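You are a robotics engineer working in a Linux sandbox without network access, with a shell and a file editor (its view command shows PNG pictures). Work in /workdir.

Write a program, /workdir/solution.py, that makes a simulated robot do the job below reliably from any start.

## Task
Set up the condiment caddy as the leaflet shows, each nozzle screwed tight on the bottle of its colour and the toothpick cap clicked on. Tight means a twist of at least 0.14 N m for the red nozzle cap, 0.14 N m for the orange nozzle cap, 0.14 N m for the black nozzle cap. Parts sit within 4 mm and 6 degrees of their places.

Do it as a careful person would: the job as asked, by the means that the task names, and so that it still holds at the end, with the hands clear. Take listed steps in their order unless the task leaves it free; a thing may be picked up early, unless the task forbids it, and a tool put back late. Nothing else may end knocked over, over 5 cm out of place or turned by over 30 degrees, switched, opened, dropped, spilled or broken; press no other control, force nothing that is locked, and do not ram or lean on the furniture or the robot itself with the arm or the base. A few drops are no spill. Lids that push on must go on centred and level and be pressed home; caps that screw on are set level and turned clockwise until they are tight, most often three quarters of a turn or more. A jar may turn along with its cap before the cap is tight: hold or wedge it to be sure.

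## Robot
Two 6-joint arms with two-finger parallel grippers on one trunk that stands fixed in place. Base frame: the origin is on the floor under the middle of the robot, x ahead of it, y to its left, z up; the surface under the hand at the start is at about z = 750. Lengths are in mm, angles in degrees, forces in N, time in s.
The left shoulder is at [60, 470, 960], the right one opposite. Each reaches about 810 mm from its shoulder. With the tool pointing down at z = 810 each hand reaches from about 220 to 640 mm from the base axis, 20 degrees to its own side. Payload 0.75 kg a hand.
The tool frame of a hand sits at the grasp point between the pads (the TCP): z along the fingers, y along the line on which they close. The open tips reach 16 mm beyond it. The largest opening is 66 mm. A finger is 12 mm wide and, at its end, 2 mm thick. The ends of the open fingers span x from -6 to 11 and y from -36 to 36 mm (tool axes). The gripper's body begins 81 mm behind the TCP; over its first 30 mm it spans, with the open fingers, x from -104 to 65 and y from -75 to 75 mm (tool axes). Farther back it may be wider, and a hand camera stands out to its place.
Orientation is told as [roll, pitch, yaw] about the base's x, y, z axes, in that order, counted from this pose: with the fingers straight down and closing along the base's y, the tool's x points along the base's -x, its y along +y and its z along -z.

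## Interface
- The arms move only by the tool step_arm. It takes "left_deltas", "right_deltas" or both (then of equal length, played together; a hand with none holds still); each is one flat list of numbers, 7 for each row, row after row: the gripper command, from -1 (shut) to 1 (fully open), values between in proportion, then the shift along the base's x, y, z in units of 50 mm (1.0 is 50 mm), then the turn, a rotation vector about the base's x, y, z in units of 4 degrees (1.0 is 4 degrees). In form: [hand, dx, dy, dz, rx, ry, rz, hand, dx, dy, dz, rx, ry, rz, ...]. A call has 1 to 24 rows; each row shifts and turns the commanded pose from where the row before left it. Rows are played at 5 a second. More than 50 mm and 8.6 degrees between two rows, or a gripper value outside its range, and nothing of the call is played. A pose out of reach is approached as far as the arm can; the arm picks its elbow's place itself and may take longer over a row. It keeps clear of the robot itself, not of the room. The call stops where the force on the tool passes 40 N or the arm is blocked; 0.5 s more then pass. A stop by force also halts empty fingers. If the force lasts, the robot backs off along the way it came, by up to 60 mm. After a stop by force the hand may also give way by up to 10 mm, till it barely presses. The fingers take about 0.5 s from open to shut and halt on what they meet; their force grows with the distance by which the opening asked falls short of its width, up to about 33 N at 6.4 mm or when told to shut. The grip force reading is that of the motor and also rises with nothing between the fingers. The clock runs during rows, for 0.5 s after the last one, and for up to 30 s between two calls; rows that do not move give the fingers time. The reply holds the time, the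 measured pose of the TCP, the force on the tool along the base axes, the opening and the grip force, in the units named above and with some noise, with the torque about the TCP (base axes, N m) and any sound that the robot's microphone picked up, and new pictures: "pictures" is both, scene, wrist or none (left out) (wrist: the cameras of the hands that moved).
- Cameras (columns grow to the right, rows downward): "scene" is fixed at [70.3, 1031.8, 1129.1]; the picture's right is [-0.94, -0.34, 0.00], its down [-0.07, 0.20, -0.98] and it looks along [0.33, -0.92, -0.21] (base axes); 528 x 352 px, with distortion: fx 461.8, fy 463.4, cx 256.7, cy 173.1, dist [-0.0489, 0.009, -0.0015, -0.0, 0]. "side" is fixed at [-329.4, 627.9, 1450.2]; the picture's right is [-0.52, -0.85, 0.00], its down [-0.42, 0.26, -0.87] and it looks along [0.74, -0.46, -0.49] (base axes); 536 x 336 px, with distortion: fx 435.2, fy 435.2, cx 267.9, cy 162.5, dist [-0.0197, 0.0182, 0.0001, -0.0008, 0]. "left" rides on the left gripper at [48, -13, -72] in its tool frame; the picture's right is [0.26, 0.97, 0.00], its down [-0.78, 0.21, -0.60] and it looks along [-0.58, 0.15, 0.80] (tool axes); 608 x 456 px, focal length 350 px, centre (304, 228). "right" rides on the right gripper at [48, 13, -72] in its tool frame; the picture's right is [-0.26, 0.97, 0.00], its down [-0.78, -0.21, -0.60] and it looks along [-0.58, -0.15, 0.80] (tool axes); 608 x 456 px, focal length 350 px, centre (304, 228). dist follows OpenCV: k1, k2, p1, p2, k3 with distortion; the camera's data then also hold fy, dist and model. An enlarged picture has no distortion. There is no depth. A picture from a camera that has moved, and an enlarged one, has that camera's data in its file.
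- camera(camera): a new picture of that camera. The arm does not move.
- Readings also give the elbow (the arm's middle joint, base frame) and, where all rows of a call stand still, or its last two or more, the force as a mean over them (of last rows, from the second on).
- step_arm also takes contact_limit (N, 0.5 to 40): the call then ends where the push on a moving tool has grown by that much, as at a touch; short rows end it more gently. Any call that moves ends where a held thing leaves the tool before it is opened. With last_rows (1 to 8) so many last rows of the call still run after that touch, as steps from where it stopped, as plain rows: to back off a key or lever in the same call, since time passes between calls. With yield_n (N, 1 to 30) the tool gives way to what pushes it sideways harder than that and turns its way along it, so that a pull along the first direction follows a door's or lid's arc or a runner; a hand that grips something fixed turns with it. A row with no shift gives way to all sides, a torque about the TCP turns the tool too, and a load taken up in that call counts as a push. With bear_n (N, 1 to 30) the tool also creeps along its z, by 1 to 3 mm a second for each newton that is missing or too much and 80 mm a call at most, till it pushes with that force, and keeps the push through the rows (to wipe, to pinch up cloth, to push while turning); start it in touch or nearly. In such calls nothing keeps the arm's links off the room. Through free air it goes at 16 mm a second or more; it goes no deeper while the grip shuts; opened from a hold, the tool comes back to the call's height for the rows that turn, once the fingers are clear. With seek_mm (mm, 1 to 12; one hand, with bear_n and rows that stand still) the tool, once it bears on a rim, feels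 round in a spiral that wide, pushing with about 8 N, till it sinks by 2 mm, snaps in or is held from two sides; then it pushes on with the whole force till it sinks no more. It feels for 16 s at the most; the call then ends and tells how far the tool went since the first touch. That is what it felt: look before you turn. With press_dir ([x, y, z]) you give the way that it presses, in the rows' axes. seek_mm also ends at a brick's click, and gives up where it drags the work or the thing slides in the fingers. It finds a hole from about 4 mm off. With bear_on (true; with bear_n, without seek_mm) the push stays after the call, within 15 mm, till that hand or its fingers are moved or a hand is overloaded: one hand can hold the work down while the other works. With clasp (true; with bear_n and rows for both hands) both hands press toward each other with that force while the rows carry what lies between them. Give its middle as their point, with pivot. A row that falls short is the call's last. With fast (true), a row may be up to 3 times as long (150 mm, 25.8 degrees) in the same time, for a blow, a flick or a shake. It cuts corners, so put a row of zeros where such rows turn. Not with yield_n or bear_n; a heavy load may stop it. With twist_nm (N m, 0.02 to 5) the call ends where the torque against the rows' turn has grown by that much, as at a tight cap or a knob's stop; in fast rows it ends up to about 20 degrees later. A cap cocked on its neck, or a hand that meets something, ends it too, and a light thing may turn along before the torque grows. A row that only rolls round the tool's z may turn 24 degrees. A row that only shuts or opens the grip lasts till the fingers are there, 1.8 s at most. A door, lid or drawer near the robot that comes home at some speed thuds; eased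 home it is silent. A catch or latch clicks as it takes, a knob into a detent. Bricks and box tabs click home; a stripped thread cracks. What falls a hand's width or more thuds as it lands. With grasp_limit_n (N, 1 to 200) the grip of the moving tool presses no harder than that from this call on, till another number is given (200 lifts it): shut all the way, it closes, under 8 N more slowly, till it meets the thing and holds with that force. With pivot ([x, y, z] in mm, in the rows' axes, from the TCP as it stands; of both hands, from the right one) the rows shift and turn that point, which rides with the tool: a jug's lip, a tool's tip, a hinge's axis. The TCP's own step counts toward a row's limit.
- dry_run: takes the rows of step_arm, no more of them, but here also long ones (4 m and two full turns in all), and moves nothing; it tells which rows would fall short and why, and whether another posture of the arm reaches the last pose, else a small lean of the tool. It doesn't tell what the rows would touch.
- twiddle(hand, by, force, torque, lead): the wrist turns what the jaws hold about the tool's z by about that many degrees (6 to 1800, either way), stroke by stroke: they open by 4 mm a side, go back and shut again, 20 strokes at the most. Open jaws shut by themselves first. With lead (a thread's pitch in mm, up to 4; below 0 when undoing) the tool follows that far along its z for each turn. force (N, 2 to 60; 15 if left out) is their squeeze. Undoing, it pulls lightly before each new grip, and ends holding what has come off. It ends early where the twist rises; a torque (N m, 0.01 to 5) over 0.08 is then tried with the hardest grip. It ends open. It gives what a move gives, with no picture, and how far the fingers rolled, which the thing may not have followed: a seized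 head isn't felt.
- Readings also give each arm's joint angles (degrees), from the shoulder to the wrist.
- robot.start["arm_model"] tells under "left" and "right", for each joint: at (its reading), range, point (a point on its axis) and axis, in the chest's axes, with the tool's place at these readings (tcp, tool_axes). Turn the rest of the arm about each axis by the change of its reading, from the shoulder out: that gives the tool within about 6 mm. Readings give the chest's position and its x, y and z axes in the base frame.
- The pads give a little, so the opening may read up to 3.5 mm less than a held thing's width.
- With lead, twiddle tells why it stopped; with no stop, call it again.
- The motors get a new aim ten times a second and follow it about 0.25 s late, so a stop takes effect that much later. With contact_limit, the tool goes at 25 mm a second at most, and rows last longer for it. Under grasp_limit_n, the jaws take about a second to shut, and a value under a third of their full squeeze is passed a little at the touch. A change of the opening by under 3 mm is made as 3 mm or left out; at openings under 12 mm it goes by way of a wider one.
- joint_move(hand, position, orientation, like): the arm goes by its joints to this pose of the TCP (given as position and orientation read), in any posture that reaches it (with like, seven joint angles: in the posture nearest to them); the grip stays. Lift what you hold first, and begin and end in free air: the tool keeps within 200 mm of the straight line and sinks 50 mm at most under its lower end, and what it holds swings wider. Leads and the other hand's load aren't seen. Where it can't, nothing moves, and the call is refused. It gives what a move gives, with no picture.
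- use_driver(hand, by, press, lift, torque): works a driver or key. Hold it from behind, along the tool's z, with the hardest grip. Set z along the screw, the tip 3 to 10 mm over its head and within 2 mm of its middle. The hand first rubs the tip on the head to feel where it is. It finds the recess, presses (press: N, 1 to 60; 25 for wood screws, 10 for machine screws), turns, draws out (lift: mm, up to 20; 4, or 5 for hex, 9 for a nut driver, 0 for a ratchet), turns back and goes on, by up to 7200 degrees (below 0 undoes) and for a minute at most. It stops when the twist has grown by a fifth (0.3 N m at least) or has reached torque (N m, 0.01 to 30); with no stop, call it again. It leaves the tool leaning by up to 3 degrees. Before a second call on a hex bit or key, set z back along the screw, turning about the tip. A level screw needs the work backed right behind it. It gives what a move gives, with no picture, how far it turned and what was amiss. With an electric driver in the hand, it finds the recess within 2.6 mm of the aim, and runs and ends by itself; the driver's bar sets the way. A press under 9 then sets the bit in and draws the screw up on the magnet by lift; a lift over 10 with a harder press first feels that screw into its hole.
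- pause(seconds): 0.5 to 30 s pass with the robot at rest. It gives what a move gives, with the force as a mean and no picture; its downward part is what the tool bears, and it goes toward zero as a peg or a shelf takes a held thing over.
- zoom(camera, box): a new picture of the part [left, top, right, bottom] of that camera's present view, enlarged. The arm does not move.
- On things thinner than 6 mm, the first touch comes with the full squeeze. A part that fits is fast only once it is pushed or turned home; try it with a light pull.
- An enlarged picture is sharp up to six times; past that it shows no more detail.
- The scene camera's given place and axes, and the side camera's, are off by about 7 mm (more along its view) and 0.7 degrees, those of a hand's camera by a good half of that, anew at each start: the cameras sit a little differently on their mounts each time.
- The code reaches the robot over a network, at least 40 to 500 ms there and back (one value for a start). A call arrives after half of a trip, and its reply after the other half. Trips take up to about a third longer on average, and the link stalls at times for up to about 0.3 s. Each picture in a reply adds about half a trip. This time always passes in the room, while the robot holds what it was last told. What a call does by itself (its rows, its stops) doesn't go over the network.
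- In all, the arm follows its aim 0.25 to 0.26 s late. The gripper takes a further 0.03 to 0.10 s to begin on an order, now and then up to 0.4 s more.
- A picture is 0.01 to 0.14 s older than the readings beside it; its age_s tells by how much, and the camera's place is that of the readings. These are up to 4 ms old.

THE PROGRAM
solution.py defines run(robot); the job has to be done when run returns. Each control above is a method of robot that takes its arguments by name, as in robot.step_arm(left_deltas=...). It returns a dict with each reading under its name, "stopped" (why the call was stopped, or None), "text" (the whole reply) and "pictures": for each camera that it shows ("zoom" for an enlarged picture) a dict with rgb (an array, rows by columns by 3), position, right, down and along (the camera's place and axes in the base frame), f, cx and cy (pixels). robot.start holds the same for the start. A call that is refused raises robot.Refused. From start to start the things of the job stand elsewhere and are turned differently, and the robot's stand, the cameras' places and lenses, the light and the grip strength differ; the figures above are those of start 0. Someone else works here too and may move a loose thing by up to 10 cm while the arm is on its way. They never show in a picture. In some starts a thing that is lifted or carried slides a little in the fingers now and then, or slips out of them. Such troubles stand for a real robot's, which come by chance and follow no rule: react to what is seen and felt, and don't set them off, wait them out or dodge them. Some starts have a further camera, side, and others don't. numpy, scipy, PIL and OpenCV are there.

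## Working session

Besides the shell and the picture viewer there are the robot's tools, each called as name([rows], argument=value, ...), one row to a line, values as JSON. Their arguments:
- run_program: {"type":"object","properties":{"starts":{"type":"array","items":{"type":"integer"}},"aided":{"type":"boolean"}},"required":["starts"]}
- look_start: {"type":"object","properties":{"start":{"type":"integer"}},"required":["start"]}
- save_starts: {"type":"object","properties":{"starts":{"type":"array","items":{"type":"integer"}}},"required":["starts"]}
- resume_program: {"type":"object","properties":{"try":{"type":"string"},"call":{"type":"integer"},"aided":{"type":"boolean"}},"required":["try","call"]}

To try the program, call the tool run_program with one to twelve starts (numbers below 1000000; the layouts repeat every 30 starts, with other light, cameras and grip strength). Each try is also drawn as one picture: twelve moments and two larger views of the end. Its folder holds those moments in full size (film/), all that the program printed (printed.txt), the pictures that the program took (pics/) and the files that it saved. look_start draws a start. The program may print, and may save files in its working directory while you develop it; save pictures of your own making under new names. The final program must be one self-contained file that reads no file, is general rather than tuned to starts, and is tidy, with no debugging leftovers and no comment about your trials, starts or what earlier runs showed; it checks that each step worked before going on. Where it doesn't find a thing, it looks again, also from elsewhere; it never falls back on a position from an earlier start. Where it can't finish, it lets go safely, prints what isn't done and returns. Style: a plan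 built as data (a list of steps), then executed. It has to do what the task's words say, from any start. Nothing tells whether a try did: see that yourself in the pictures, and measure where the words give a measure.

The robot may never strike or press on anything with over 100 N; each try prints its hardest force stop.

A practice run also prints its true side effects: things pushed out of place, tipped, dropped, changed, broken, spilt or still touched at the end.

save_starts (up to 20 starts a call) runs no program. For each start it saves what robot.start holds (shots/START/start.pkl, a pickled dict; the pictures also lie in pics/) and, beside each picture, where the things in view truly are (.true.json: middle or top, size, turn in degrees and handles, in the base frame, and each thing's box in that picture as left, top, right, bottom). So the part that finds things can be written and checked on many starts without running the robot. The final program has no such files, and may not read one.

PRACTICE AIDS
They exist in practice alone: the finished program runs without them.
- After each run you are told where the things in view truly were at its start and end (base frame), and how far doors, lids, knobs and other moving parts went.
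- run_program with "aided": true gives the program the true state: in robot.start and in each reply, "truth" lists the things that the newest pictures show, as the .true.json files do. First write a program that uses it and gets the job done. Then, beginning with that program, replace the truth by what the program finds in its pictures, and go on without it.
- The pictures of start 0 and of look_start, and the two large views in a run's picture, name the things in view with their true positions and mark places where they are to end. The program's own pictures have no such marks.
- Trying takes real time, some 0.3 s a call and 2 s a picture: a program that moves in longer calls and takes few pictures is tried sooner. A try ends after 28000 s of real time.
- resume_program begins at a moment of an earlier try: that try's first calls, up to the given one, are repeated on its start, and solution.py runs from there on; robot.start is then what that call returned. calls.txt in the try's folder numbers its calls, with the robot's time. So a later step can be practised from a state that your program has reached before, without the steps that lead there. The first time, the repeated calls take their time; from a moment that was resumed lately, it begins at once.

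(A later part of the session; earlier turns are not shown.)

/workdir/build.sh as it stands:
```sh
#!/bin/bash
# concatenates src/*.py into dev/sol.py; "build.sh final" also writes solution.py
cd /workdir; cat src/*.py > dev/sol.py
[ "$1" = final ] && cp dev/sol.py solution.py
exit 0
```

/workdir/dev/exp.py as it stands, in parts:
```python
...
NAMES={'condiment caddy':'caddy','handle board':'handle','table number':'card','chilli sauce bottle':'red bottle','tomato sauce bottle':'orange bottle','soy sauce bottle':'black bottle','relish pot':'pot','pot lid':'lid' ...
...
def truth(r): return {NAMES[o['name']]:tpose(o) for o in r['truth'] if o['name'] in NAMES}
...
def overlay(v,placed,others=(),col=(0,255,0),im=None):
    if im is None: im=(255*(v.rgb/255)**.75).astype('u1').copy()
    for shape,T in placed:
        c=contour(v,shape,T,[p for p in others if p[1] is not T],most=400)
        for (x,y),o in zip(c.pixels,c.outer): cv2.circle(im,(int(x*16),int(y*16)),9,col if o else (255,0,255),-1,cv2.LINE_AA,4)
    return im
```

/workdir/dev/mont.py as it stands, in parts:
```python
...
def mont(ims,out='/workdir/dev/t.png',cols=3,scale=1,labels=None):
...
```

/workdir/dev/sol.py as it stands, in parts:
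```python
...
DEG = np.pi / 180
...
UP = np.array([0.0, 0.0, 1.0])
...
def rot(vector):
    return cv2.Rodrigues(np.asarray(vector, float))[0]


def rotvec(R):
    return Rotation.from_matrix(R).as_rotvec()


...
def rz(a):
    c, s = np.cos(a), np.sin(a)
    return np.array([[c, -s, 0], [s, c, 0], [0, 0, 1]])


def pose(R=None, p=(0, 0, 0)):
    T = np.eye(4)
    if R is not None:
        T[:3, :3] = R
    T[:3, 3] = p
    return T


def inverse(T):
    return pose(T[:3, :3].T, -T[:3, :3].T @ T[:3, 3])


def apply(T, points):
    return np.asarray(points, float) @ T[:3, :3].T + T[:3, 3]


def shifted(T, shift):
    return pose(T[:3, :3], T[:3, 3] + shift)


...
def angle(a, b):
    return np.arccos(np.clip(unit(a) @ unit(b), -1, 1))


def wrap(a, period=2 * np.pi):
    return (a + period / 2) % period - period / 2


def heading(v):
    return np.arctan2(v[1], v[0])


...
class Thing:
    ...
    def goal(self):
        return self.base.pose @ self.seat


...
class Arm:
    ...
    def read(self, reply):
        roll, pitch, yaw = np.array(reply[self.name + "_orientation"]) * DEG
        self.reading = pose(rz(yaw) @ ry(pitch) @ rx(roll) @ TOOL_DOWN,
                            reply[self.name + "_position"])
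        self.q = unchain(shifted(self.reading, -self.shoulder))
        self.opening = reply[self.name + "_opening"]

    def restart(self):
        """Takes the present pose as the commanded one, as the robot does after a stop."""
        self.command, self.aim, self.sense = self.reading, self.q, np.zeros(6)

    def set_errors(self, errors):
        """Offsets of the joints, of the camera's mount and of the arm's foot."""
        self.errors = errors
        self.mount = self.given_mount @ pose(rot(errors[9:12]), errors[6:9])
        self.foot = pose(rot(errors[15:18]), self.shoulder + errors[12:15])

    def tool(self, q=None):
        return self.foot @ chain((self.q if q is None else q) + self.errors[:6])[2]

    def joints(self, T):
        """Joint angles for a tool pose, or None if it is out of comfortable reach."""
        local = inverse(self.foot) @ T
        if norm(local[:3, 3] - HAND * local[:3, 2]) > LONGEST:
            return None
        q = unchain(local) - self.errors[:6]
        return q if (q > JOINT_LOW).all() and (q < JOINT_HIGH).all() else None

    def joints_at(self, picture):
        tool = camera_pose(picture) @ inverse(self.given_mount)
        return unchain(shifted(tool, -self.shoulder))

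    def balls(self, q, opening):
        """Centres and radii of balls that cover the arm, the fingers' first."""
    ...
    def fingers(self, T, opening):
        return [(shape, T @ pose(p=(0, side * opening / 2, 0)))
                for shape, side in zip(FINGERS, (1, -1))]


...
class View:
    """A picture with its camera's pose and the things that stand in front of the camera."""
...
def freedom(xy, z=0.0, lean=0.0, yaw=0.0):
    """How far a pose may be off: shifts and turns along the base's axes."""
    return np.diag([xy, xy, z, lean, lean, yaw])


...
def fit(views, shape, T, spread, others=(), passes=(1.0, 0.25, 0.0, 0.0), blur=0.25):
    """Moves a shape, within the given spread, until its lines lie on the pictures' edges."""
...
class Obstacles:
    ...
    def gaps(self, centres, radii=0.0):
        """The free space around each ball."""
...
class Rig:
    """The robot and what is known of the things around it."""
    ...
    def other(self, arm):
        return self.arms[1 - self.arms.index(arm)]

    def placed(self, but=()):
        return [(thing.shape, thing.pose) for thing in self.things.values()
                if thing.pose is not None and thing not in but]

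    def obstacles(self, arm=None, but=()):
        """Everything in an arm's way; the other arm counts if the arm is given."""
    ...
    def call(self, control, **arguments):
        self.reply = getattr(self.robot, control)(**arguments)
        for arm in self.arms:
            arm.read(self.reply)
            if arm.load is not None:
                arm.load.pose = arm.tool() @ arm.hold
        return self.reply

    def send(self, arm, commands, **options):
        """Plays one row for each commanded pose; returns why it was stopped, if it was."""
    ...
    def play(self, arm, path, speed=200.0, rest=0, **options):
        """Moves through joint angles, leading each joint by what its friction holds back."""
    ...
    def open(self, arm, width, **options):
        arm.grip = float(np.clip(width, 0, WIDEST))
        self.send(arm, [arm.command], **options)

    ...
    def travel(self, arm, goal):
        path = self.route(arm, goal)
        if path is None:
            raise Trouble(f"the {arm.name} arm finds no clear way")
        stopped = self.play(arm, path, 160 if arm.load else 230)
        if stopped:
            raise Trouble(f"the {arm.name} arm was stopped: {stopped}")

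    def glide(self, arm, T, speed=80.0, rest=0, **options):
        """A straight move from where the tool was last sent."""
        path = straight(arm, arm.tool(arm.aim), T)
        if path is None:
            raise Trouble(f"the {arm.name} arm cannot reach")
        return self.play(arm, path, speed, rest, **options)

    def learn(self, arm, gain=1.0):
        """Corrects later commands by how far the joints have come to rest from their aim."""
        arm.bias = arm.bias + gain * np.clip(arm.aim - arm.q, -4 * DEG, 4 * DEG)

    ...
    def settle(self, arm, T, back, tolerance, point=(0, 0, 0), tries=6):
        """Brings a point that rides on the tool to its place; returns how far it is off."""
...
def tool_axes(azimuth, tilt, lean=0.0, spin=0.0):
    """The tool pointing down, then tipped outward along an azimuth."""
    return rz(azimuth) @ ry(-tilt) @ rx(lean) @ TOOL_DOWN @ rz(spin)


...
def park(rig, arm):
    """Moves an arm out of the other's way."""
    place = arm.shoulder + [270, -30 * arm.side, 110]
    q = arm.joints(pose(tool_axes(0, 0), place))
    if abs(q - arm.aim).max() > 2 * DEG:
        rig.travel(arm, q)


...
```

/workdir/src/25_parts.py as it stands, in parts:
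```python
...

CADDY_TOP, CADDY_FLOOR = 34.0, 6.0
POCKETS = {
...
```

View /workdir/dev/t.png

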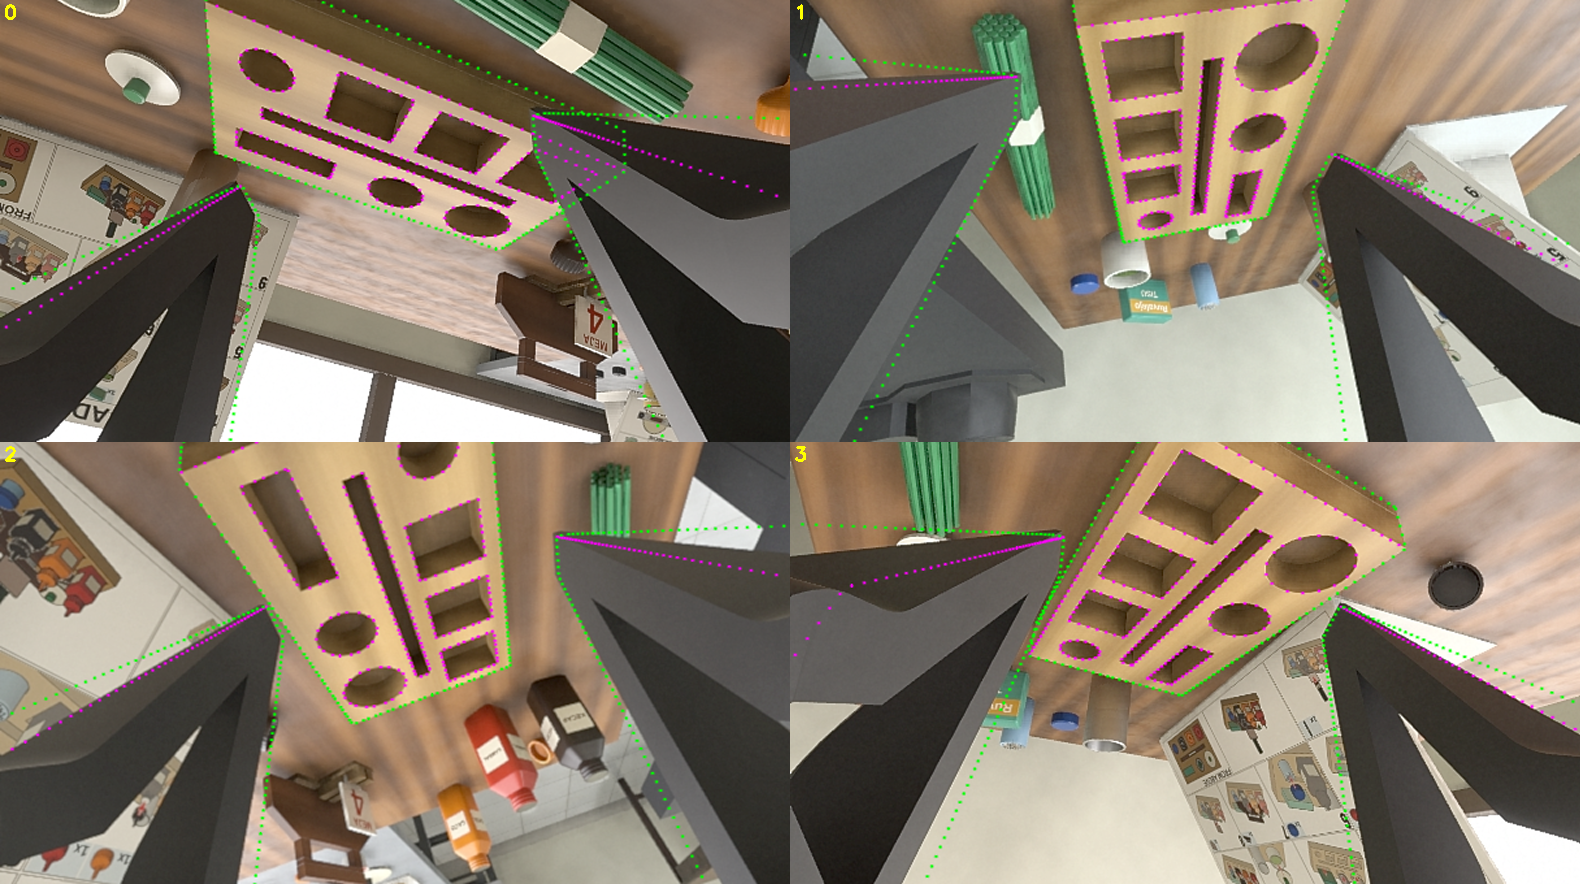

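```bash
cd /workdir; cat >> dev/exp.py <<'E'
import glob
def setup(robot,run):
    d=pickle.load(open(f'/workdir/runs/{run}/survey.pkl','rb'));tr=truth(robot.start)
    if 'arm_model' not in robot.start or len(robot.start['pictures'])<3:
        s=pickle.load(open(f'/workdir/shots/{run.split("start")[1]}/start.pkl','rb'));keep=robot.start;robot.start=s;rig=Rig(robot);robot.start=keep
        for a in rig.arms:a.read(keep);a.restart()
    else: rig=Rig(robot)
    for a,e in zip(rig.arms,d['errors']):a.set_errors(e)
    rig.fix=d['caddy']@inverse(d['truth']['caddy'])
    for n,T in tr.items(): rig.things[n].pose=rig.fix@T
    rig.things['rack'].pose=rig.fix@d['truth']['handle']@pose(p=(0,0,-8));rig.shots=[]
    return rig
def say(rig,arm,tag,*names):
    r=rig.reply;tr={NAMES[o['name']]:o for o in r.get('truth',[])}
    print('%5.1f'%r['time'],tag,'miss',arm.tool()[:3,3]-arm.tool(arm.aim)[:3,3],'F',r[arm.name+'_wrist_force'],'M',r[arm.name+'_wrist_torque'],'op',arm.opening,*[(tr[n]['centre'],tr[n]['yaw'],tr[n]['tilt']) for n in names if n in tr],*[l for l in r['text'].split('\n') if not l.startswith(('left','right','time','chest','truth'))])
def peek(rig,arm,*things):
    r=rig.robot.camera(camera=arm.name);p=r['pictures'][arm.name];tool=arm.tool(arm.joints_at(p));v=View(p,tool@arm.mount,arm.fingers(tool,arm.opening))
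    rig.reply={**rig.reply,'truth':r.get('truth',[])}
    out=[]
    for t,sp in things:
        f=fit([v],t.shape,t.pose,sp,rig.placed([t]));d=apply(f.pose,t.shape.middle)-t.middle
        print('   fit',t.name,'%.2f/%d'%(f.support,f.amount),d,rotvec(f.pose[:3,:3]@t.pose[:3,:3].T)/DEG)
        if f.support>.3:
            t.pose=f.pose
            if arm.load is t: arm.hold=inverse(arm.tool())@f.pose
    rig.shots.append(overlay(v,[(t.shape,t.pose) for t,_ in things],rig.placed()));return v
def grasp_at(p,az,tilt,spin=0): return pose(tool_axes(az,tilt*DEG,0,spin*DEG),p)
def pick(rig,arm,t,make,width,lift=45,**k):
    park(rig,rig.other(arm));arm.grip=min(66,width+18);T=make();back=-T[:3,2]
    rig.travel(arm,arm.joints(shifted(T,back*50)));rig.glide(arm,shifted(T,back*30),rest=2);rig.learn(arm)
    peek(rig,arm,(t,freedom(3,0,0,(3 if t.period or t.pose[2,2]<.5 else 0)*DEG)));T=make()
    rig.glide(arm,T,40,1);say(rig,arm,'at grasp')
    rig.open(arm,0,**k);say(rig,arm,'shut',t.name)
    peek(rig,arm,(t,freedom(2,1,2*DEG,(4 if t.period or t.pose[2,2]<.5 else 0)*DEG)));arm.load=t;arm.hold=inverse(arm.tool())@t.pose
    rig.glide(arm,shifted(T,lift*UP),rest=1);peek(rig,arm,(t,freedom(1,1,2*DEG,(2 if t.period or t.pose[2,2]<.5 else 0)*DEG)));say(rig,arm,'lifted',t.name)
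def leave(rig,arm,w,back):
    rig.open(arm,w,grasp_limit_n=200);arm.load=None;rig.glide(arm,shifted(arm.tool(arm.aim),back))
def nearest(t,ref):
    G=t.goal;a=heading((inverse(G)@ref)[:3,0]);a=a-wrap(a,t.period) if t.period else a
    return G@pose(rz(a))
def insert(rig,arm,t,yaw,tol=.8,hover=4,tries=5,over=5):
    ref=pose(rz(yaw));T=nearest(t,ref)@inverse(arm.hold)
    rig.travel(arm,arm.joints(shifted(T,UP*(t.depth+35))));rig.glide(arm,shifted(T,UP*(t.depth+14)),rest=2)
    peek(rig,arm,(t,freedom(1,1,2*DEG,2*DEG*bool(t.period))),(t.base,freedom(2,0,0,.5*DEG*bool(t.base.period))))
    T=nearest(t,ref)@inverse(arm.hold)
    for i in range(tries):
        m=rig.settle(arm,shifted(T,UP*(t.depth+hover)),12*UP,tol,arm.hold[:3,3]);say(rig,arm,'settled %s'%m)
        s=rig.glide(arm,shifted(T,UP*(t.depth-min(12,t.depth+over))),25,1);h=(t.pose[:3,3]-t.goal[:3,3]);say(rig,arm,'peck %s'%h)
        if h[2]<t.depth-3: break
        rig.glide(arm,shifted(T,UP*(t.depth+hover)))
    rig.glide(arm,shifted(T,-UP*over),30,1);say(rig,arm,'down %s'%(t.pose[:3,3]-t.goal[:3,3]));return T
def finish(rig,cols=5,scale=.62):
    import mont;mont.mont(rig.shots[-20:],out='shots.png',cols=cols,scale=scale)
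E
cat > solution.py <<'E'
import sys;sys.path.insert(0,'/workdir/dev')
from exp import *
def run(robot):
  rig=setup(robot,'012_start5');L,R=rig.arms;th=rig.things
  try:
    b=th['red bottle'];az=lambda:heading(b.pose[:3,0])+np.pi
    pick(rig,L,b,lambda:grasp_at(apply(b.pose,[0,0,84]),az()-np.pi/2,5),46)
    T=insert(rig,L,b,heading(b.pose[:3,0])+(-90*DEG-(az()-np.pi/2)));leave(rig,L,62,60*UP);peek(rig,L,(b,freedom(1,2,2*DEG,2*DEG)));say(rig,L,'left','red bottle','caddy');print(b.pose[:3,3]-b.goal[:3,3])
    n=th['red nozzle'];az=lambda:heading(n.pose[:3,2])+np.pi
    print(az()/DEG)
    n=th['black nozzle']
    # the tip points at the robot: tool tilted outward, hand camera up
    for spin in(180,0):
        print(spin,L.joints(grasp_at(apply(n.pose,[0,0,7]),az(),40,spin)))
    def mk():
        T=grasp_at(apply(n.pose,[0,0,6]),az(),40,180);return shifted(T,-T[:3,2]*6)
    pick(rig,L,n,mk,34,60)
    for a in(-50,):
      for spin in(0,):
        T=pose(tool_axes(a*DEG,55*DEG),[430,140,800]);P=T@L.hold;low=apply(P,n.shape.points)[:,2].min();T=shifted(T,UP*(750-low));print('cap tilt',angle(P[:3,2],UP)/DEG)
    rig.travel(L,L.joints(shifted(T,UP*45)));rig.glide(L,shifted(T,UP*20),rest=1);rig.learn(L);peek(rig,L,(n,freedom(1,1,3*DEG,3*DEG)))
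    rig.glide(L,shifted(T,UP*1),30,1);say(rig,L,'down');leave(rig,L,50,-T[:3,2]*40+20*UP)
    n.pose=pose(p=[*n.pose[:2,3],750]);peek(rig,L,(n,freedom(6)));say(rig,L,'stood',n.name)
    pick(rig,L,n,lambda:grasp_at(apply(n.pose,[0,0,19.5]),-45*DEG,0),34,50)
    n.base=b;T=insert(rig,L,n,heading(n.pose[:3,0]),tol=.7,over=-4)
    peek(rig,L);say(rig,L,'on',n.name,b.name)
    r=rig.call('twiddle',hand='left',by=400,lead=3,torque=.2);say(rig,L,'twiddle');L.restart();L.load=None;peek(rig,L);say(rig,L,'after',n.name,b.name,'caddy')
    L.grip=50;rig.glide(L,shifted(L.tool(),60*UP));peek(rig,L);say(rig,L,'after',n.name,b.name,'caddy')
  finally: finish(rig)
E
```

```text
(no output)
```

run_program(starts=[5], aided=true)

```text
start 5: the program crashed; ended at 55 s after 37 calls; force stops 0; side effects: cd soy cap is still touched; picture: runs/013_start5/film.png
truly, at the start (base frame, mm): condiment caddy middle [409.0, -42.0, 767.0], turned -90.0 degrees; handle board middle [606.0, 247.0, 813.0], turned -101.0 degrees; table number middle [557.0, 256.0, 793.0], turned -101.0 degrees; chilli sauce bottle middle [284.0, 409.0, 810.0], turned -161.0 degrees; tomato sauce bottle middle [282.0, 253.0, 810.0], turned -144.0 degrees; soy sauce bottle middle [414.0, 351.0, 810.0], turned -151.0 degrees; relish pot middle [326.0, -236.0, 776.0], turned -75.0 degrees; pot lid middle [461.0, -241.0, 763.0], turned 25.0 degrees; chopstick cup middle [566.0, -188.0, 795.0], turned -22.0 degrees; chopstick bundle middle [271.0, -16.0, 763.0], turned 172.0 degrees; toothpick jar middle [430.0, -370.0, 781.0], turned 12.0 degrees; tissue box middle [341.0, -383.0, 781.0], turned -40.0 degrees; red nozzle cap middle [367.0, 176.0, 762.0], turned -5.0 degrees; orange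 nozzle cap middle [244.0, 127.0, 762.0], turned -136.0 degrees; black nozzle cap middle [467.0, 162.0, 762.0], turned -167.0 degrees; toothpick jar cap middle [263.0, -336.0, 757.0], turned 98.0 degrees
truly, at the end (base frame, mm): condiment caddy middle [409.0, -42.0, 767.0], turned -90.0 degrees; handle board middle [606.0, 247.0, 813.0], turned -101.0 degrees; table number middle [557.0, 256.0, 793.0], turned -101.0 degrees; chilli sauce bottle middle [364.0, 57.0, 818.0], turned 180.0 degrees; tomato sauce bottle middle [282.0, 253.0, 810.0], turned -144.0 degrees; soy sauce bottle middle [414.0, 351.0, 810.0], turned -151.0 degrees; relish pot middle [326.0, -236.0, 776.0], turned -75.0 degrees; pot lid middle [461.0, -241.0, 763.0], turned 25.0 degrees; chopstick cup middle [566.0, -188.0, 795.0], turned -22.0 degrees; chopstick bundle middle [271.0, -16.0, 763.0], turned 172.0 degrees; toothpick jar middle [430.0, -370.0, 781.0], turned 12.0 degrees; tissue box middle [341.0, -383.0, 781.0], turned -40.0 degrees; red nozzle cap middle [367.0, 176.0, 762.0], turned -5.0 degrees; orange nozzle cap middle [244.0, 127.0, 762.0], turned -136.0 degrees; black nozzle cap middle [468.0, 163.0, 817.0], turned -174.0 degrees; toothpick jar cap middle [263.0, -336.0, 757.0], turned 98.0 degrees
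[1.9, -2.2, 2.0] M [0.34, 0.05, -0.02] op 45.3
 39.1 peck [-0.14 -0.72 18.55] miss [-0.09 -0.38  2.54] F [0.6, -2.4, 3.1] M [0.29, 0.11, -0.05] op 45.3
 40.8 down [-0.15 -0.89  1.99] miss [-0.16 -0.29  6.98] F [-0.2, -0.1, 11.2] M [0.54, 0.24, 0.0] op 45.3
   fit red bottle 0.65/141 [0.1  0.44 2.13] [1.31 0.45 0.44]
 43.5 left miss [ 0.57 -1.43 -5.03] F [-0.7, 0.3, -7.0] M [-0.3, -0.11, 0.05] op 62.2 ([364.0, 57.0, 818.0], 180.0, 0) ([409.0, -42.0, 767.0], -90.0, 0)
[-1.19  0.71  0.93]
175.13966441753655
180 [-0.87  0.73  1.69  1.15  0.67  1.14]
0 [-0.87  0.73  1.69  1.15  0.67 -2.  ]
   fit black nozzle 0.63/114 [ 0.64 -0.89  0.  ] [0.   0.   0.46]
 51.4 at grasp miss [-2.68 -1.5  -0.47] F [-6.9, 7.0, 5.0] M [0.17, -0.01, 0.25] op 52.3
 52.5 shut miss [-2.25 -1.99 -0.17] F [-6.5, 7.2, 3.9] M [0.17, -0.07, 0.0] op 31.7 ([467.0, 161.0, 763.0], -177.0, 115)
   fit black nozzle 0.69/101 [-0.42 -1.34  1.2 ] [-0.07  0.31 -0.54]
   fit black nozzle 0.78/101 [-0.22  0.21  0.54] [-0.01  0.05  0.  ]
 54.7 lifted miss [-1.08  0.25 -6.28] F [0.1, 1.0, -8.3] M [-0.16, -0.03, -0.24] op 31.7 ([468.0, 163.0, 817.0], -174.0, 116)
cap tilt 21.00681395188066
Traceback (most recent call last):
  File "solution.py", line 21, in run
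    rig.travel(L,L.joints(shifted(T,UP*45)));rig.glide(L,shifted(T,UP*20),rest=1);rig.learn(L);peek(rig,L,(n,freedom(1,1,3*DEG,3*DEG)))
    ~~~~~~~~~~^^^^^^^^^^^^^^^^^^^^^^^^^^^^^^
  File "/workdir/dev/sol.py", line 766, in travel
    path = self.route(arm, goal)
  File "/workdir/dev/sol.py", line 730, in route
    ends = [(arm.tool(q)[:3, 3], gap(q)) for q in (start, goal)]
                                 ~~~^^^
  File "/workdir/dev/sol.py", line 728, in gap
    return self.gap(arm, q, obstacles, max(arm.opening, arm.grip), arm.load, hold)
           ~~~~~~~~^^^^^^^^^^^^^^^^^^^^^^^^^^^^^^^^^^^^^^^^^^^^^^^^^^^^^^^^^^^^^^^
  File "/workdir/dev/sol.py", line 716, in gap
    centres, radii = arm.balls(q, arm.opening if opening is None else opening)
                     ~~~~~~~~~^^^^^^^^^^^^^^^^^^^^^^^^^^^^^^^^^^^^^^^^^^^^^^^^
  File "/workdir/dev/sol.py", line 405, in balls
    elbow, wrist, T = chain(q + self.errors[:6])
                            ~~^~~~~~~~~~~~~~~~~
TypeError: unsupported operand type(s) for +: 'NoneType' and 'float'
```

```bash
cd /workdir; head -12 runs/013_start5/printed.txt | cut -c1-220; sed -i 's/CADDY_TOP, CADDY_FLOOR = 34.0, 6.0/CADDY_TOP, CADDY_FLOOR = 34.0, 8.0/' src/25_parts.py; ./build.sh
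python3 - <<'E'
s=open('solution.py').read()
a=s.index("    for a in(-50,):");b=s.index("    rig.travel(L,L.joints(shifted(T,UP*45)))")
s=s[:a]+"""    best=[]
    for a in range(-180,180,10):
        T=pose(tool_axes(a*DEG,55*DEG),[450,190,800]);P=T@L.hold;low=apply(P,n.shape.points)[:,2].min();T=shifted(T,UP*(750-low));q=L.joints(T)
        if q is not None and L.joints(shifted(T,UP*45)) is not None:
            g=rig.obstacles(L).gaps(*L.balls(q,40))[160:].min();best.append((g+q[4],a,T))
    g,a,T=max(best,key=lambda b:b[0]);print('cap tilt',angle((T@L.hold)[:3,2],UP)/DEG,g,a,L.joints(T)/DEG)
"""+s[b:]
open('solution.py','w').write(s)
E
```

```text
   fit red bottle 0.62/171 [ 1.55 -0.36  0.  ] [0.   0.   0.06]
  8.8 at grasp miss [-3.88  0.18  1.29] F [1.8, 0.7, 6.2] M [0.09, 0.27, -0.08] op 65.9
 10.4 shut miss [-4.07  0.06  1.1 ] F [-0.4, 1.4, 6.3] M [-0.06, 0.13, 0.03] op 45.3 ([281.0, 408.0, 810.0], -161.0, 0)
   fit red bottle 0.64/179 [-3.11 -1.36  0.28] [ 0.18 -0.48  0.2 ]
   fit red bottle 0.60/179 [ 0.4   0.12 -0.19] [ 0.08 -0.02 -0.27]
 12.5 lifted miss [-1.7   1.06 -0.28] F [0.6, -0.5, -10.4] M [-0.11, -0.28, 0.07] op 45.3 ([284.0, 409.0, 853.0], -161.0, 0)
   fit red bottle 0.69/179 [-0.33 -0.18  0.08] [0.   0.14 0.15]
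   fit caddy 0.81/172 [ 0.11 -0.33  0.  ] [0. 0. 0.]
 37.4 settled [-0.08 -0.81  1.6 ] miss [ 0.01 -0.47  1.59] F [1.9, -2.2, 2.0] M [0.34, 0.05, -0.02] op 45.3
 39.1 peck [-0.14 -0.72 18.55] miss [-0.09 -0.38  2.54] F [0.6, -2.4, 3.1] M [0.29, 0.11, -0.05] op 45.3
 40.8 down [-0.15 -0.89  1.99] miss [-0.16 -0.29  6.98] F [-0.2, -0.1, 11.2] M [0.54, 0.24, 0.0] op 45.3
   fit red bottle 0.65/141 [0.1  0.44 2.13] [1.31 0.45 0.44]
```

run_program(starts=[5], aided=true)

```text
start 5: the program ran to its end; ended at 175 s after 72 calls; force stops 0; side effects: none; picture: runs/014_start5/film.png
truly, at the start (base frame, mm): condiment caddy middle [409.0, -42.0, 767.0], turned -90.0 degrees; handle board middle [606.0, 247.0, 813.0], turned -101.0 degrees; table number middle [557.0, 256.0, 793.0], turned -101.0 degrees; chilli sauce bottle middle [284.0, 409.0, 810.0], turned -161.0 degrees; tomato sauce bottle middle [282.0, 253.0, 810.0], turned -144.0 degrees; soy sauce bottle middle [414.0, 351.0, 810.0], turned -151.0 degrees; relish pot middle [326.0, -236.0, 776.0], turned -75.0 degrees; pot lid middle [461.0, -241.0, 763.0], turned 25.0 degrees; chopstick cup middle [566.0, -188.0, 795.0], turned -22.0 degrees; chopstick bundle middle [271.0, -16.0, 763.0], turned 172.0 degrees; toothpick jar middle [430.0, -370.0, 781.0], turned 12.0 degrees; tissue box middle [341.0, -383.0, 781.0], turned -40.0 degrees; red nozzle cap middle [367.0, 176.0, 762.0], turned -5.0 degrees; orange nozzle cap middle [244.0, 127.0, 762.0], turned -136.0 degrees; black nozzle cap middle [467.0, 162.0, 762.0], turned -167.0 degrees; toothpick jar cap middle [263.0, -336.0, 757.0], turned 98.0 degrees
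truly, at the end (base frame, mm): condiment caddy middle [409.0, -42.0, 767.0], turned -90.0 degrees; handle board middle [606.0, 247.0, 813.0], turned -101.0 degrees; table number middle [557.0, 256.0, 793.0], turned -101.0 degrees; chilli sauce bottle middle [365.0, 57.0, 818.0], turned 176.0 degrees; tomato sauce bottle middle [282.0, 253.0, 810.0], turned -144.0 degrees; soy sauce bottle middle [414.0, 351.0, 810.0], turned -151.0 degrees; relish pot middle [326.0, -236.0, 776.0], turned -75.0 degrees; pot lid middle [461.0, -241.0, 763.0], turned 25.0 degrees; chopstick cup middle [566.0, -188.0, 795.0], turned -22.0 degrees; chopstick bundle middle [271.0, -16.0, 763.0], turned 172.0 degrees; toothpick jar middle [430.0, -370.0, 781.0], turned 12.0 degrees; tissue box middle [341.0, -383.0, 781.0], turned -40.0 degrees; red nozzle cap middle [367.0, 176.0, 762.0], turned -5.0 degrees; orange nozzle cap middle [244.0, 127.0, 762.0], turned -136.0 degrees; black nozzle cap middle [365.0, 57.0, 892.0], turned -44.0 degrees; toothpick jar cap middle [263.0, -336.0, 757.0], turned 98.0 degrees
67.0, 161.0, 764.0], -172.0, 115)
   fit black nozzle 0.67/102 [ 0.04 -1.21  1.43] [-0.28  0.94 -0.56]
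   fit black nozzle 0.76/103 [-0.27  0.04  0.05] [-0.46 -0.26  0.14]
 51.5 lifted miss [-2.37  0.64 -6.46] F [-0.6, 0.5, -6.9] M [-0.19, -0.04, -0.26] op 31.7 ([467.0, 164.0, 818.0], -169.0, 115)
cap tilt 20.562847801429736 4.846888025623335 -50 [ -29.32   36.14  125.19 -148.29   35.73  166.45]
   fit black nozzle 0.79/101 [ 0.43  1.05 -0.16] [-0.62  0.16 -0.56]
 61.4 down miss [-5.45 -1.68 -0.71] F [-6.2, 4.5, 9.0] M [0.27, 0.08, -0.08] op 31.5
   fit black nozzle 0.63/93 [-2.87  1.41  0.  ] [0. 0. 0.]
 64.3 stood miss [-5.05 -2.59 -6.22] F [6.0, -2.2, -8.7] M [-0.19, -0.11, -0.17] op 50.6 ([442.0, 192.0, 772.0], 133.0, 0)
   fit black nozzle 0.58/98 [-1.11  0.82  0.  ] [0. 0. 0.]
 71.5 at grasp miss [-0.52  2.23 -3.31] F [-7.1, 5.2, 5.1] M [0.11, 0.21, 0.06] op 50.6
 72.6 shut miss [-0.23  2.07 -3.34] F [-6.6, 5.2, 5.1] M [-0.11, 0.09, 0.03] op 31.4 ([444.0, 193.0, 772.0], 134.0, 0)
   fit black nozzle 0.57/85 [ 2.01  0.79 -0.28] [ 0.59  0.5  -0.  ]
   fit black nozzle 0.65/85 [ 0.21  0.12 -0.08] [-0.04  0.1  -0.  ]
 74.6 lifted miss [ 0.76  1.11 -6.54] F [-1.0, 1.8, -6.6] M [-0.16, -0.24, -0.06] op 31.4 ([445.0, 192.0, 819.0], 134.0, 0)
   fit black nozzle 0.61/85 [-0.09 -0.25 -0.26] [-0.08  0.09 -0.  ]
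   fit red bottle 0.58/70 [0.02 0.39 0.  ] [ 0.   -0.    0.42]
 98.1 settled [0.13 0.03 0.27] miss [0.12 0.03 0.27] F [2.3, -2.4, 2.0] M [0.11, -0.02, -0.02] op 31.4
 99.6 peck [-0.52  0.11  6.56] miss [-0.54  0.14  2.56] F [3.6, -4.4, 6.4] M [0.29, 0.22, 0.04] op 31.4
100.7 down [-0.52  0.21  6.46] miss [-0.54  0.24  2.46] F [3.8, -3.7, 6.2] M [0.27, 0.23, -0.03] op 31.4
100.7 on miss [-0.54  0.24  2.46] F [3.8, -3.7, 6.2] M [0.27, 0.23, -0.03] op 31.4 ([363.0, 56.0, 894.0], 134.0, 1) ([364.0, 56.0, 818.0], -180.0, 0)
172.4 twiddle miss [ 7.07 -2.13 -9.12] F [-3.5, 6.3, -1.0] M [-0.24, -0.13, -0.04] op 65.8 fingers rolled: 178.0 strokes: 6 stopped: the twist at the wrist rose to the torque asked for
172.4 after miss [0. 0. 0.] F [-3.5, 6.3, -1.0] M [-0.24, -0.13, -0.04] op 65.8 ([365.0, 57.0, 892.0], -44.0, 0) ([365.0, 57.0, 818.0], 176.0, 0) ([409.0, -42.0, 767.0], -90.0, 0) fingers rolled: 178.0 strokes: 6 stopped: the twist at the wrist rose to the torque asked for
174.4 after miss [ 2.03 -3.65 -2.68] F [0.9, -0.5, -5.7] M [-0.16, -0.24, 0.0] op 49.8 ([365.0, 57.0, 892.0], -44.0, 0) ([365.0, 57.0, 818.0], 176.0, 0) ([409.0, -42.0, 767.0], -90.0, 0)
```

```bash
cd /workdir; tail -12 runs/014_start5/calls.txt | cut -c1-200; ls runs/014_start5
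```

```text
61 91.9 s step_arm
62 92.9 s step_arm
63 95.0 s step_arm
64 96.1 s step_arm
65 98.1 s step_arm
66 99.6 s step_arm
67 100.7 s step_arm
68 100.8 s camera
69 172.4 s twiddle
70 172.6 s camera
71 174.4 s step_arm
72 174.5 s camera
calls.txt
film
film.png
pics
printed.txt
shots.png
solution.py
```

View /workdir/runs/014_start5/shots.png

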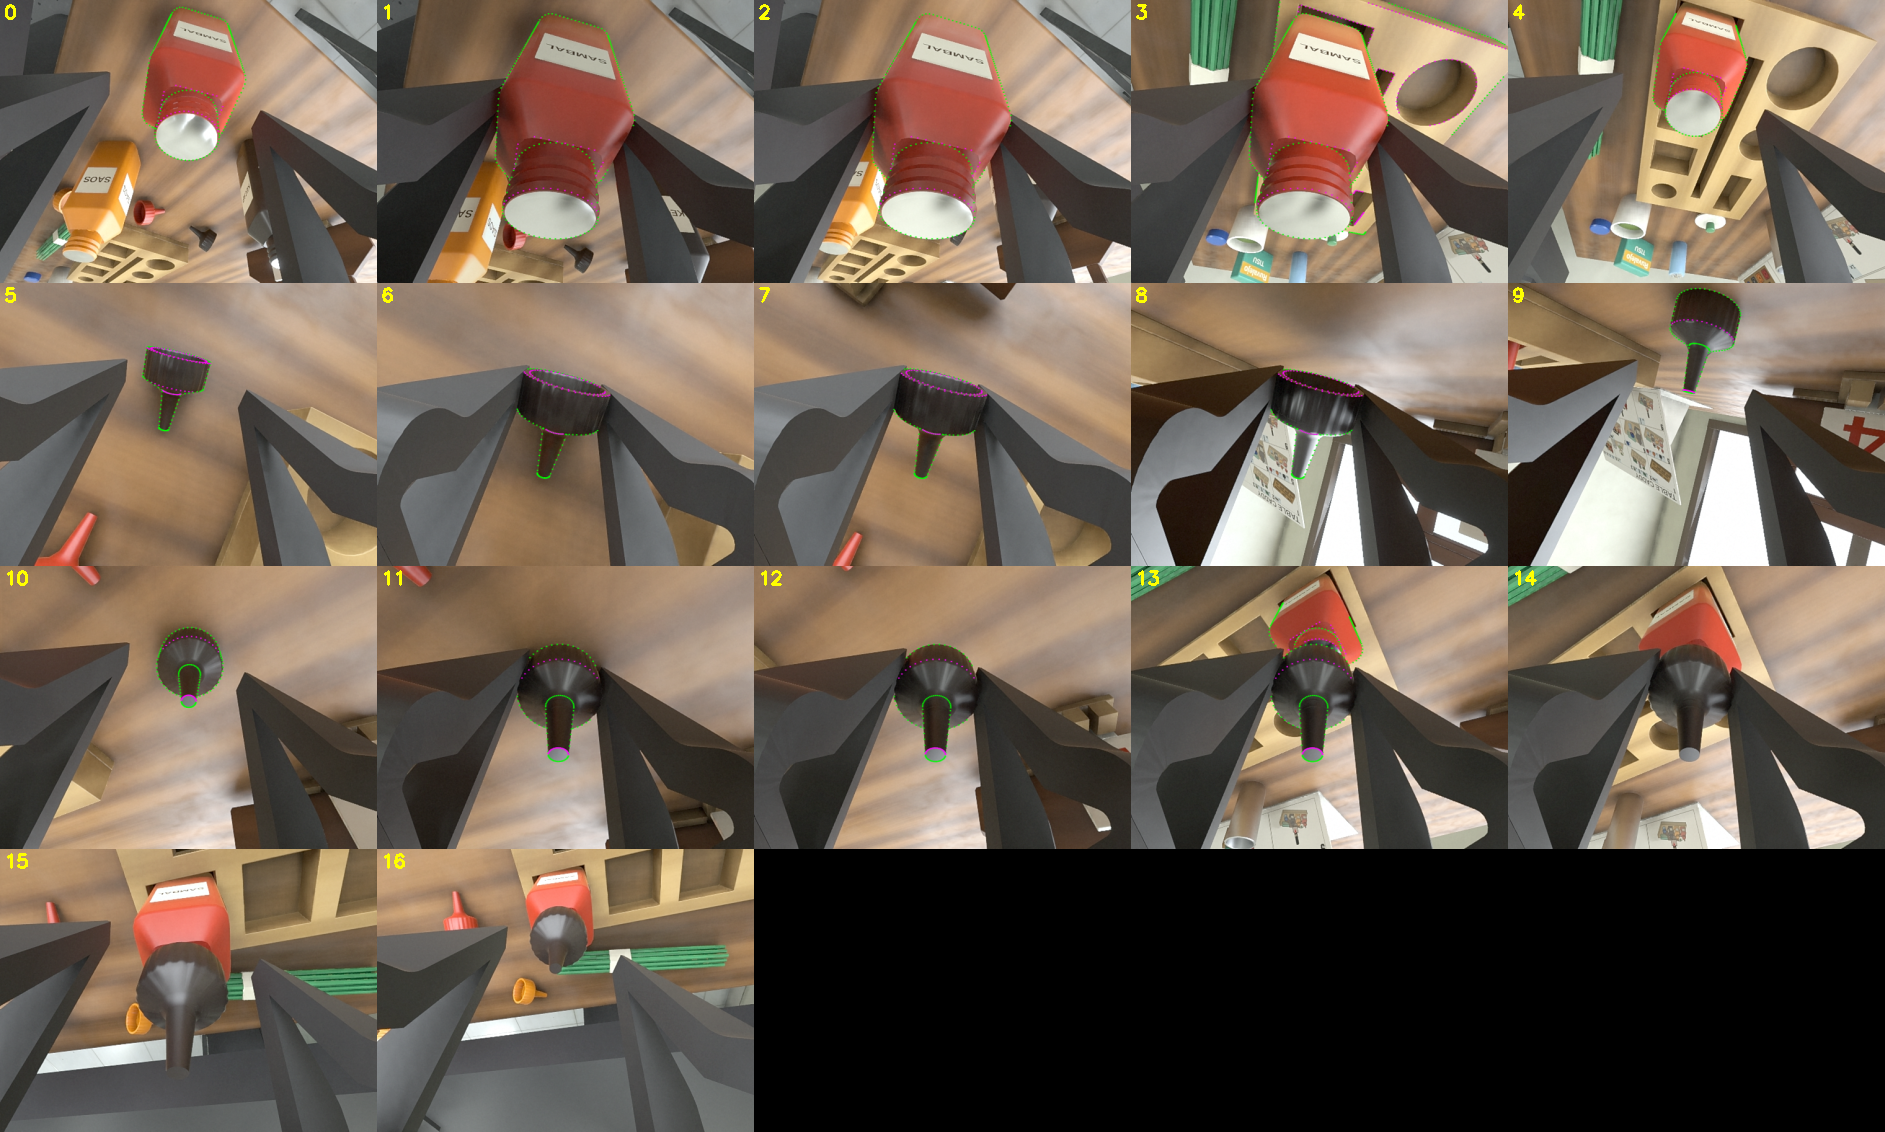

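```bash
cd /workdir; cat > solution.py <<'E'
import sys;sys.path.insert(0,'/workdir/dev')
from exp import *
def run(robot):
  rig=setup(robot,'012_start5');L,R=rig.arms;L.grip=0
  def spin(a,n=1,rest=1,**k):
      C=L.command;ax=L.reading[:3,2];return rig.send(L,[pose(rot(ax*a*DEG*(i+1)/n)@C[:3,:3],C[:3,3]) for i in range(n)]+[pose(rot(ax*a*DEG)@C[:3,:3],C[:3,3])]*rest,**k)
  def st(tag,pic=False):
      r=rig.reply;o=''
      if pic:
          tr={NAMES[o['name']]:o for o in robot.camera(camera='left')['truth']};o=[(tr[n]['centre'][2],tr[n]['yaw'],tr[n]['tilt']) for n in('black nozzle','red bottle','caddy') if n in tr]
      print(tag,'J6 %.1f'%(L.q[5]/DEG),'lag %.1f'%(rotvec(L.command[:3,:3]@L.reading[:3,:3].T)@L.reading[:3,2]/DEG),'Mz',r['left_wrist_torque'][2],'Fz',r['left_wrist_force'][2],'z',r['left_position'][2],o,[l for l in r['text'].split('\n') if not l.startswith(('left','right','time','chest','truth'))])
  st('start',1);rig.open(L,48);spin(-120-L.q[5]/DEG,8);rig.open(L,0);st('regrip',1)
  for i in range(20):
      if L.q[5]>150*DEG: rig.open(L,48);spin(-200,10);rig.open(L,0)
      spin(20 if rig.reply['left_wrist_torque'][2]<.1 else 4,2);st(i,i%4==3 or abs(rig.reply['left_wrist_torque'][2])>.1)
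      if abs(rig.reply['left_wrist_torque'][2])>.9:break
E
```

```text
(no output)
```

resume_program(try="runs/014_start5", call=68, aided=true)

```text
start 5: the program ran to its end; ended at 138 s after 33 calls; force stops 0; side effects: cd soy cap is still touched; picture: runs/015_start5/film.png
truly, at the start (base frame, mm): condiment caddy middle [409.0, -42.0, 767.0], turned -90.0 degrees; handle board middle [606.0, 247.0, 813.0], turned -101.0 degrees; table number middle [557.0, 256.0, 793.0], turned -101.0 degrees; chilli sauce bottle middle [284.0, 409.0, 810.0], turned -161.0 degrees; tomato sauce bottle middle [282.0, 253.0, 810.0], turned -144.0 degrees; soy sauce bottle middle [414.0, 351.0, 810.0], turned -151.0 degrees; relish pot middle [326.0, -236.0, 776.0], turned -75.0 degrees; pot lid middle [461.0, -241.0, 763.0], turned 25.0 degrees; chopstick cup middle [566.0, -188.0, 795.0], turned -22.0 degrees; chopstick bundle middle [271.0, -16.0, 763.0], turned 172.0 degrees; toothpick jar middle [430.0, -370.0, 781.0], turned 12.0 degrees; tissue box middle [341.0, -383.0, 781.0], turned -40.0 degrees; red nozzle cap middle [367.0, 176.0, 762.0], turned -5.0 degrees; orange nozzle cap middle [244.0, 127.0, 762.0], turned -136.0 degrees; black nozzle cap middle [467.0, 162.0, 762.0], turned -167.0 degrees; toothpick jar cap middle [263.0, -336.0, 757.0], turned 98.0 degrees
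truly, at the end (base frame, mm): condiment caddy middle [401.0, -41.0, 767.0], turned -87.0 degrees; handle board middle [606.0, 247.0, 813.0], turned -101.0 degrees; table number middle [557.0, 256.0, 793.0], turned -101.0 degrees; chilli sauce bottle middle [356.0, 56.0, 820.0], turned -178.0 degrees; tomato sauce bottle middle [282.0, 253.0, 810.0], turned -144.0 degrees; soy sauce bottle middle [414.0, 351.0, 810.0], turned -151.0 degrees; relish pot middle [326.0, -236.0, 776.0], turned -75.0 degrees; pot lid middle [461.0, -241.0, 763.0], turned 25.0 degrees; chopstick cup middle [566.0, -188.0, 795.0], turned -22.0 degrees; chopstick bundle middle [271.0, -16.0, 763.0], turned 172.0 degrees; toothpick jar middle [430.0, -370.0, 781.0], turned 12.0 degrees; tissue box middle [341.0, -383.0, 781.0], turned -40.0 degrees; red nozzle cap middle [367.0, 176.0, 762.0], turned -5.0 degrees; orange nozzle cap middle [244.0, 127.0, 762.0], turned -136.0 degrees; black nozzle cap middle [362.0, 56.0, 892.0], turned 97.0 degrees; toothpick jar cap middle [263.0, -336.0, 757.0], turned 98.0 degrees
start J6 -12.5 lag 0.0 Mz -0.05 Fz -0.4 z 1034.6 [(894.0, 134.0, 1), (818.0, -180.0, 0), (767.0, -90.0, 0)] []
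regrip J6 -120.6 lag -0.1 Mz -0.01 Fz -0.1 z 881.5 [(895.0, 135.0, 4), (819.0, -178.0, 4), (767.0, -90.0, 0)] []
0 J6 -100.8 lag 0.4 Mz 0.06 Fz 1.4 z 881.4  []
1 J6 -80.6 lag 0.4 Mz 0.04 Fz 0.7 z 880.9  []
2 J6 -60.4 lag 0.5 Mz 0.03 Fz -0.1 z 880.5  []
3 J6 -39.8 lag 0.3 Mz 0.03 Fz -0.1 z 880.2 [(894.0, 55.0, 3), (819.0, 176.0, 3), (767.0, -90.0, 0)] []
4 J6 -19.7 lag 0.5 Mz 0.02 Fz -0.3 z 880.1  []
5 J6 0.3 lag 0.7 Mz 0.02 Fz -0.7 z 880.0  []
6 J6 20.1 lag 0.9 Mz 0.04 Fz 0.3 z 880.1  []
7 J6 40.6 lag 1.0 Mz 0.04 Fz 0.3 z 880.3 [(894.0, -24.0, 4), (819.0, 177.0, 4), (767.0, -90.0, 0)] []
8 J6 60.5 lag 1.1 Mz 0.05 Fz -0.1 z 880.4  []
9 J6 81.1 lag 0.7 Mz -0.02 Fz -0.3 z 880.4  []
10 J6 101.1 lag 0.8 Mz 0.0 Fz -0.7 z 880.3  []
11 J6 121.0 lag 0.8 Mz 0.01 Fz -0.5 z 880.5 [(893.0, -105.0, 2), (820.0, 177.0, 2), (767.0, -90.0, 0)] []
12 J6 141.4 lag 0.7 Mz 0.02 Fz 0.8 z 879.8  []
13 J6 161.5 lag 0.9 Mz 0.03 Fz -0.5 z 879.8  []
14 J6 -18.6 lag 1.1 Mz 0.09 Fz 3.2 z 881.2  []
15 J6 1.6 lag 1.3 Mz 0.04 Fz 0.3 z 881.3 [(891.0, 179.0, 2), (819.0, 176.0, 2), (767.0, -90.0, 0)] []
16 J6 21.8 lag 1.4 Mz 0.0 Fz 0.5 z 881.1  []
17 J6 41.8 lag 1.7 Mz 0.05 Fz -0.1 z 880.8  []
18 J6 62.4 lag 1.2 Mz 0.02 Fz -0.4 z 880.5  []
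19 J6 82.4 lag 1.2 Mz 0.06 Fz -0.3 z 880.4 [(892.0, 97.0, 5), (820.0, -178.0, 5), (767.0, -87.0, 0)] []
```

```bash
cd /workdir; cat > solution.py <<'E'
import sys;sys.path.insert(0,'/workdir/dev')
from exp import *
def run(robot):
  rig=setup(robot,'012_start5');L,R=rig.arms;th=rig.things;b=th['red bottle'];n=th['black nozzle'];n.pose=None
  def st(tag,pic=False):
      r=rig.reply;o=''
      if pic:
          tr={NAMES[o['name']]:o for o in robot.camera(camera='left')['truth']};o=[(tr[n]['centre'][2],tr[n]['yaw'],tr[n]['tilt']) for n in('black nozzle','red bottle','caddy') if n in tr]
      M=np.array(r['left_wrist_torque']);ax=L.reading[:3,2]
      print(tag,'M6 %.2f'%(M@ax/-ax[2]),'Mz',M[2],'miss',L.tool()[:3,3]-L.tool(L.aim)[:3,3],'lag %.1f'%((L.aim-L.q)[5]/DEG),o,r['stopped'] or '',*[l for l in r['text'].split('\n') if not l.startswith(('left','right','time','chest','truth'))])
  rig.open(L,50);rig.glide(L,shifted(L.tool(),50*UP));c=b.goal[:3,3];z=114.
  def at(a): return pose(tool_axes(a*DEG,45*DEG),c+[0,0,z+9])@pose(p=(0,0,-5))
  rig.travel(L,L.joints(shifted(at(-20),UP*50)));rig.glide(L,at(-20));turn=0
  for k in range(8):
      m=rig.settle(L,at(-20),10*UP,1.2);rig.open(L,0,grasp_limit_n=20);st('grip %s'%m,k==0)
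      a=-20;steps=[45,45] if turn<300 else [10]*9
      for s in steps:
          z-=s/360*3.5;rig.play(L,[L.joints(at(x)) for x in np.linspace(a,a-s,5)[1:]],60,2);a-=s;turn+=s
          M=np.array(rig.reply['left_wrist_torque'])@L.reading[:3,2]/.707
          if s>10 or abs(M)>.12 or a==-110: st(turn,a==-110 or abs(M)>.12)
          rig.learn(L,.5)
          if abs(M)>1 or 'crack' in rig.reply['text']:return
      rig.open(L,46);rig.play(L,[L.joints(at(x)) for x in np.linspace(a,-20,10)[1:]],100)
E
```

```text
(no output)
```

resume_program(try="runs/014_start5", call=68, aided=true)

```text
start 5: the program crashed; ended at 115 s after 10 calls; force stops 0; side effects: cd soy cap is still touched; picture: runs/016_start5/film.png
truly, at the start (base frame, mm): condiment caddy middle [409.0, -42.0, 767.0], turned -90.0 degrees; handle board middle [606.0, 247.0, 813.0], turned -101.0 degrees; table number middle [557.0, 256.0, 793.0], turned -101.0 degrees; chilli sauce bottle middle [284.0, 409.0, 810.0], turned -161.0 degrees; tomato sauce bottle middle [282.0, 253.0, 810.0], turned -144.0 degrees; soy sauce bottle middle [414.0, 351.0, 810.0], turned -151.0 degrees; relish pot middle [326.0, -236.0, 776.0], turned -75.0 degrees; pot lid middle [461.0, -241.0, 763.0], turned 25.0 degrees; chopstick cup middle [566.0, -188.0, 795.0], turned -22.0 degrees; chopstick bundle middle [271.0, -16.0, 763.0], turned 172.0 degrees; toothpick jar middle [430.0, -370.0, 781.0], turned 12.0 degrees; tissue box middle [341.0, -383.0, 781.0], turned -40.0 degrees; red nozzle cap middle [367.0, 176.0, 762.0], turned -5.0 degrees; orange nozzle cap middle [244.0, 127.0, 762.0], turned -136.0 degrees; black nozzle cap middle [467.0, 162.0, 762.0], turned -167.0 degrees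; toothpick jar cap middle [263.0, -336.0, 757.0], turned 98.0 degrees
truly, at the end (base frame, mm): condiment caddy middle [409.0, -42.0, 767.0], turned -90.0 degrees; handle board middle [606.0, 247.0, 813.0], turned -101.0 degrees; table number middle [557.0, 256.0, 793.0], turned -101.0 degrees; chilli sauce bottle middle [364.0, 57.0, 818.0], turned 179.0 degrees; tomato sauce bottle middle [282.0, 253.0, 810.0], turned -144.0 degrees; soy sauce bottle middle [414.0, 351.0, 810.0], turned -151.0 degrees; relish pot middle [326.0, -236.0, 776.0], turned -75.0 degrees; pot lid middle [461.0, -241.0, 763.0], turned 25.0 degrees; chopstick cup middle [566.0, -188.0, 795.0], turned -22.0 degrees; chopstick bundle middle [271.0, -16.0, 763.0], turned 172.0 degrees; toothpick jar middle [430.0, -370.0, 781.0], turned 12.0 degrees; tissue box middle [341.0, -383.0, 781.0], turned -40.0 degrees; red nozzle cap middle [367.0, 176.0, 762.0], turned -5.0 degrees; orange nozzle cap middle [244.0, 127.0, 762.0], turned -136.0 degrees; black nozzle cap middle [364.0, 58.0, 894.0], turned 133.0 degrees; toothpick jar cap middle [263.0, -336.0, 757.0], turned 98.0 degrees
grip [-0.69  0.31 -1.43] M6 -0.04 Mz 0.21 miss [-1.56 -0.11 -2.11] lag 0.3 [(894.0, 133.0, 1), (818.0, 179.0, 1), (767.0, -90.0, 0)] 
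Traceback (most recent call last):
  File "solution.py", line 18, in run
    z-=s/360*3.5;rig.play(L,[L.joints(at(x)) for x in np.linspace(a,a-s,5)[1:]],60,2);a-=s;turn+=s
                 ~~~~~~~~^^^^^^^^^^^^^^^^^^^^^^^^^^^^^^^^^^^^^^^^^^^^^^^^^^^^^^^^^^^^
  File "/workdir/dev/sol.py", line 697, in play
    arm.sense = np.clip(arm.sense + (q - arm.aim) / (0.1 * DEG), -1, 1)
                                     ~~^~~~~~~~~
TypeError: unsupported operand type(s) for -: 'NoneType' and 'float'
```

```bash
cd /workdir; sed -i 's/tool_axes(a\*DEG,45\*DEG)/tool_axes(a*DEG,32*DEG)/; s#/\.707#/.85#' solution.py
```

```text
(no output)
```

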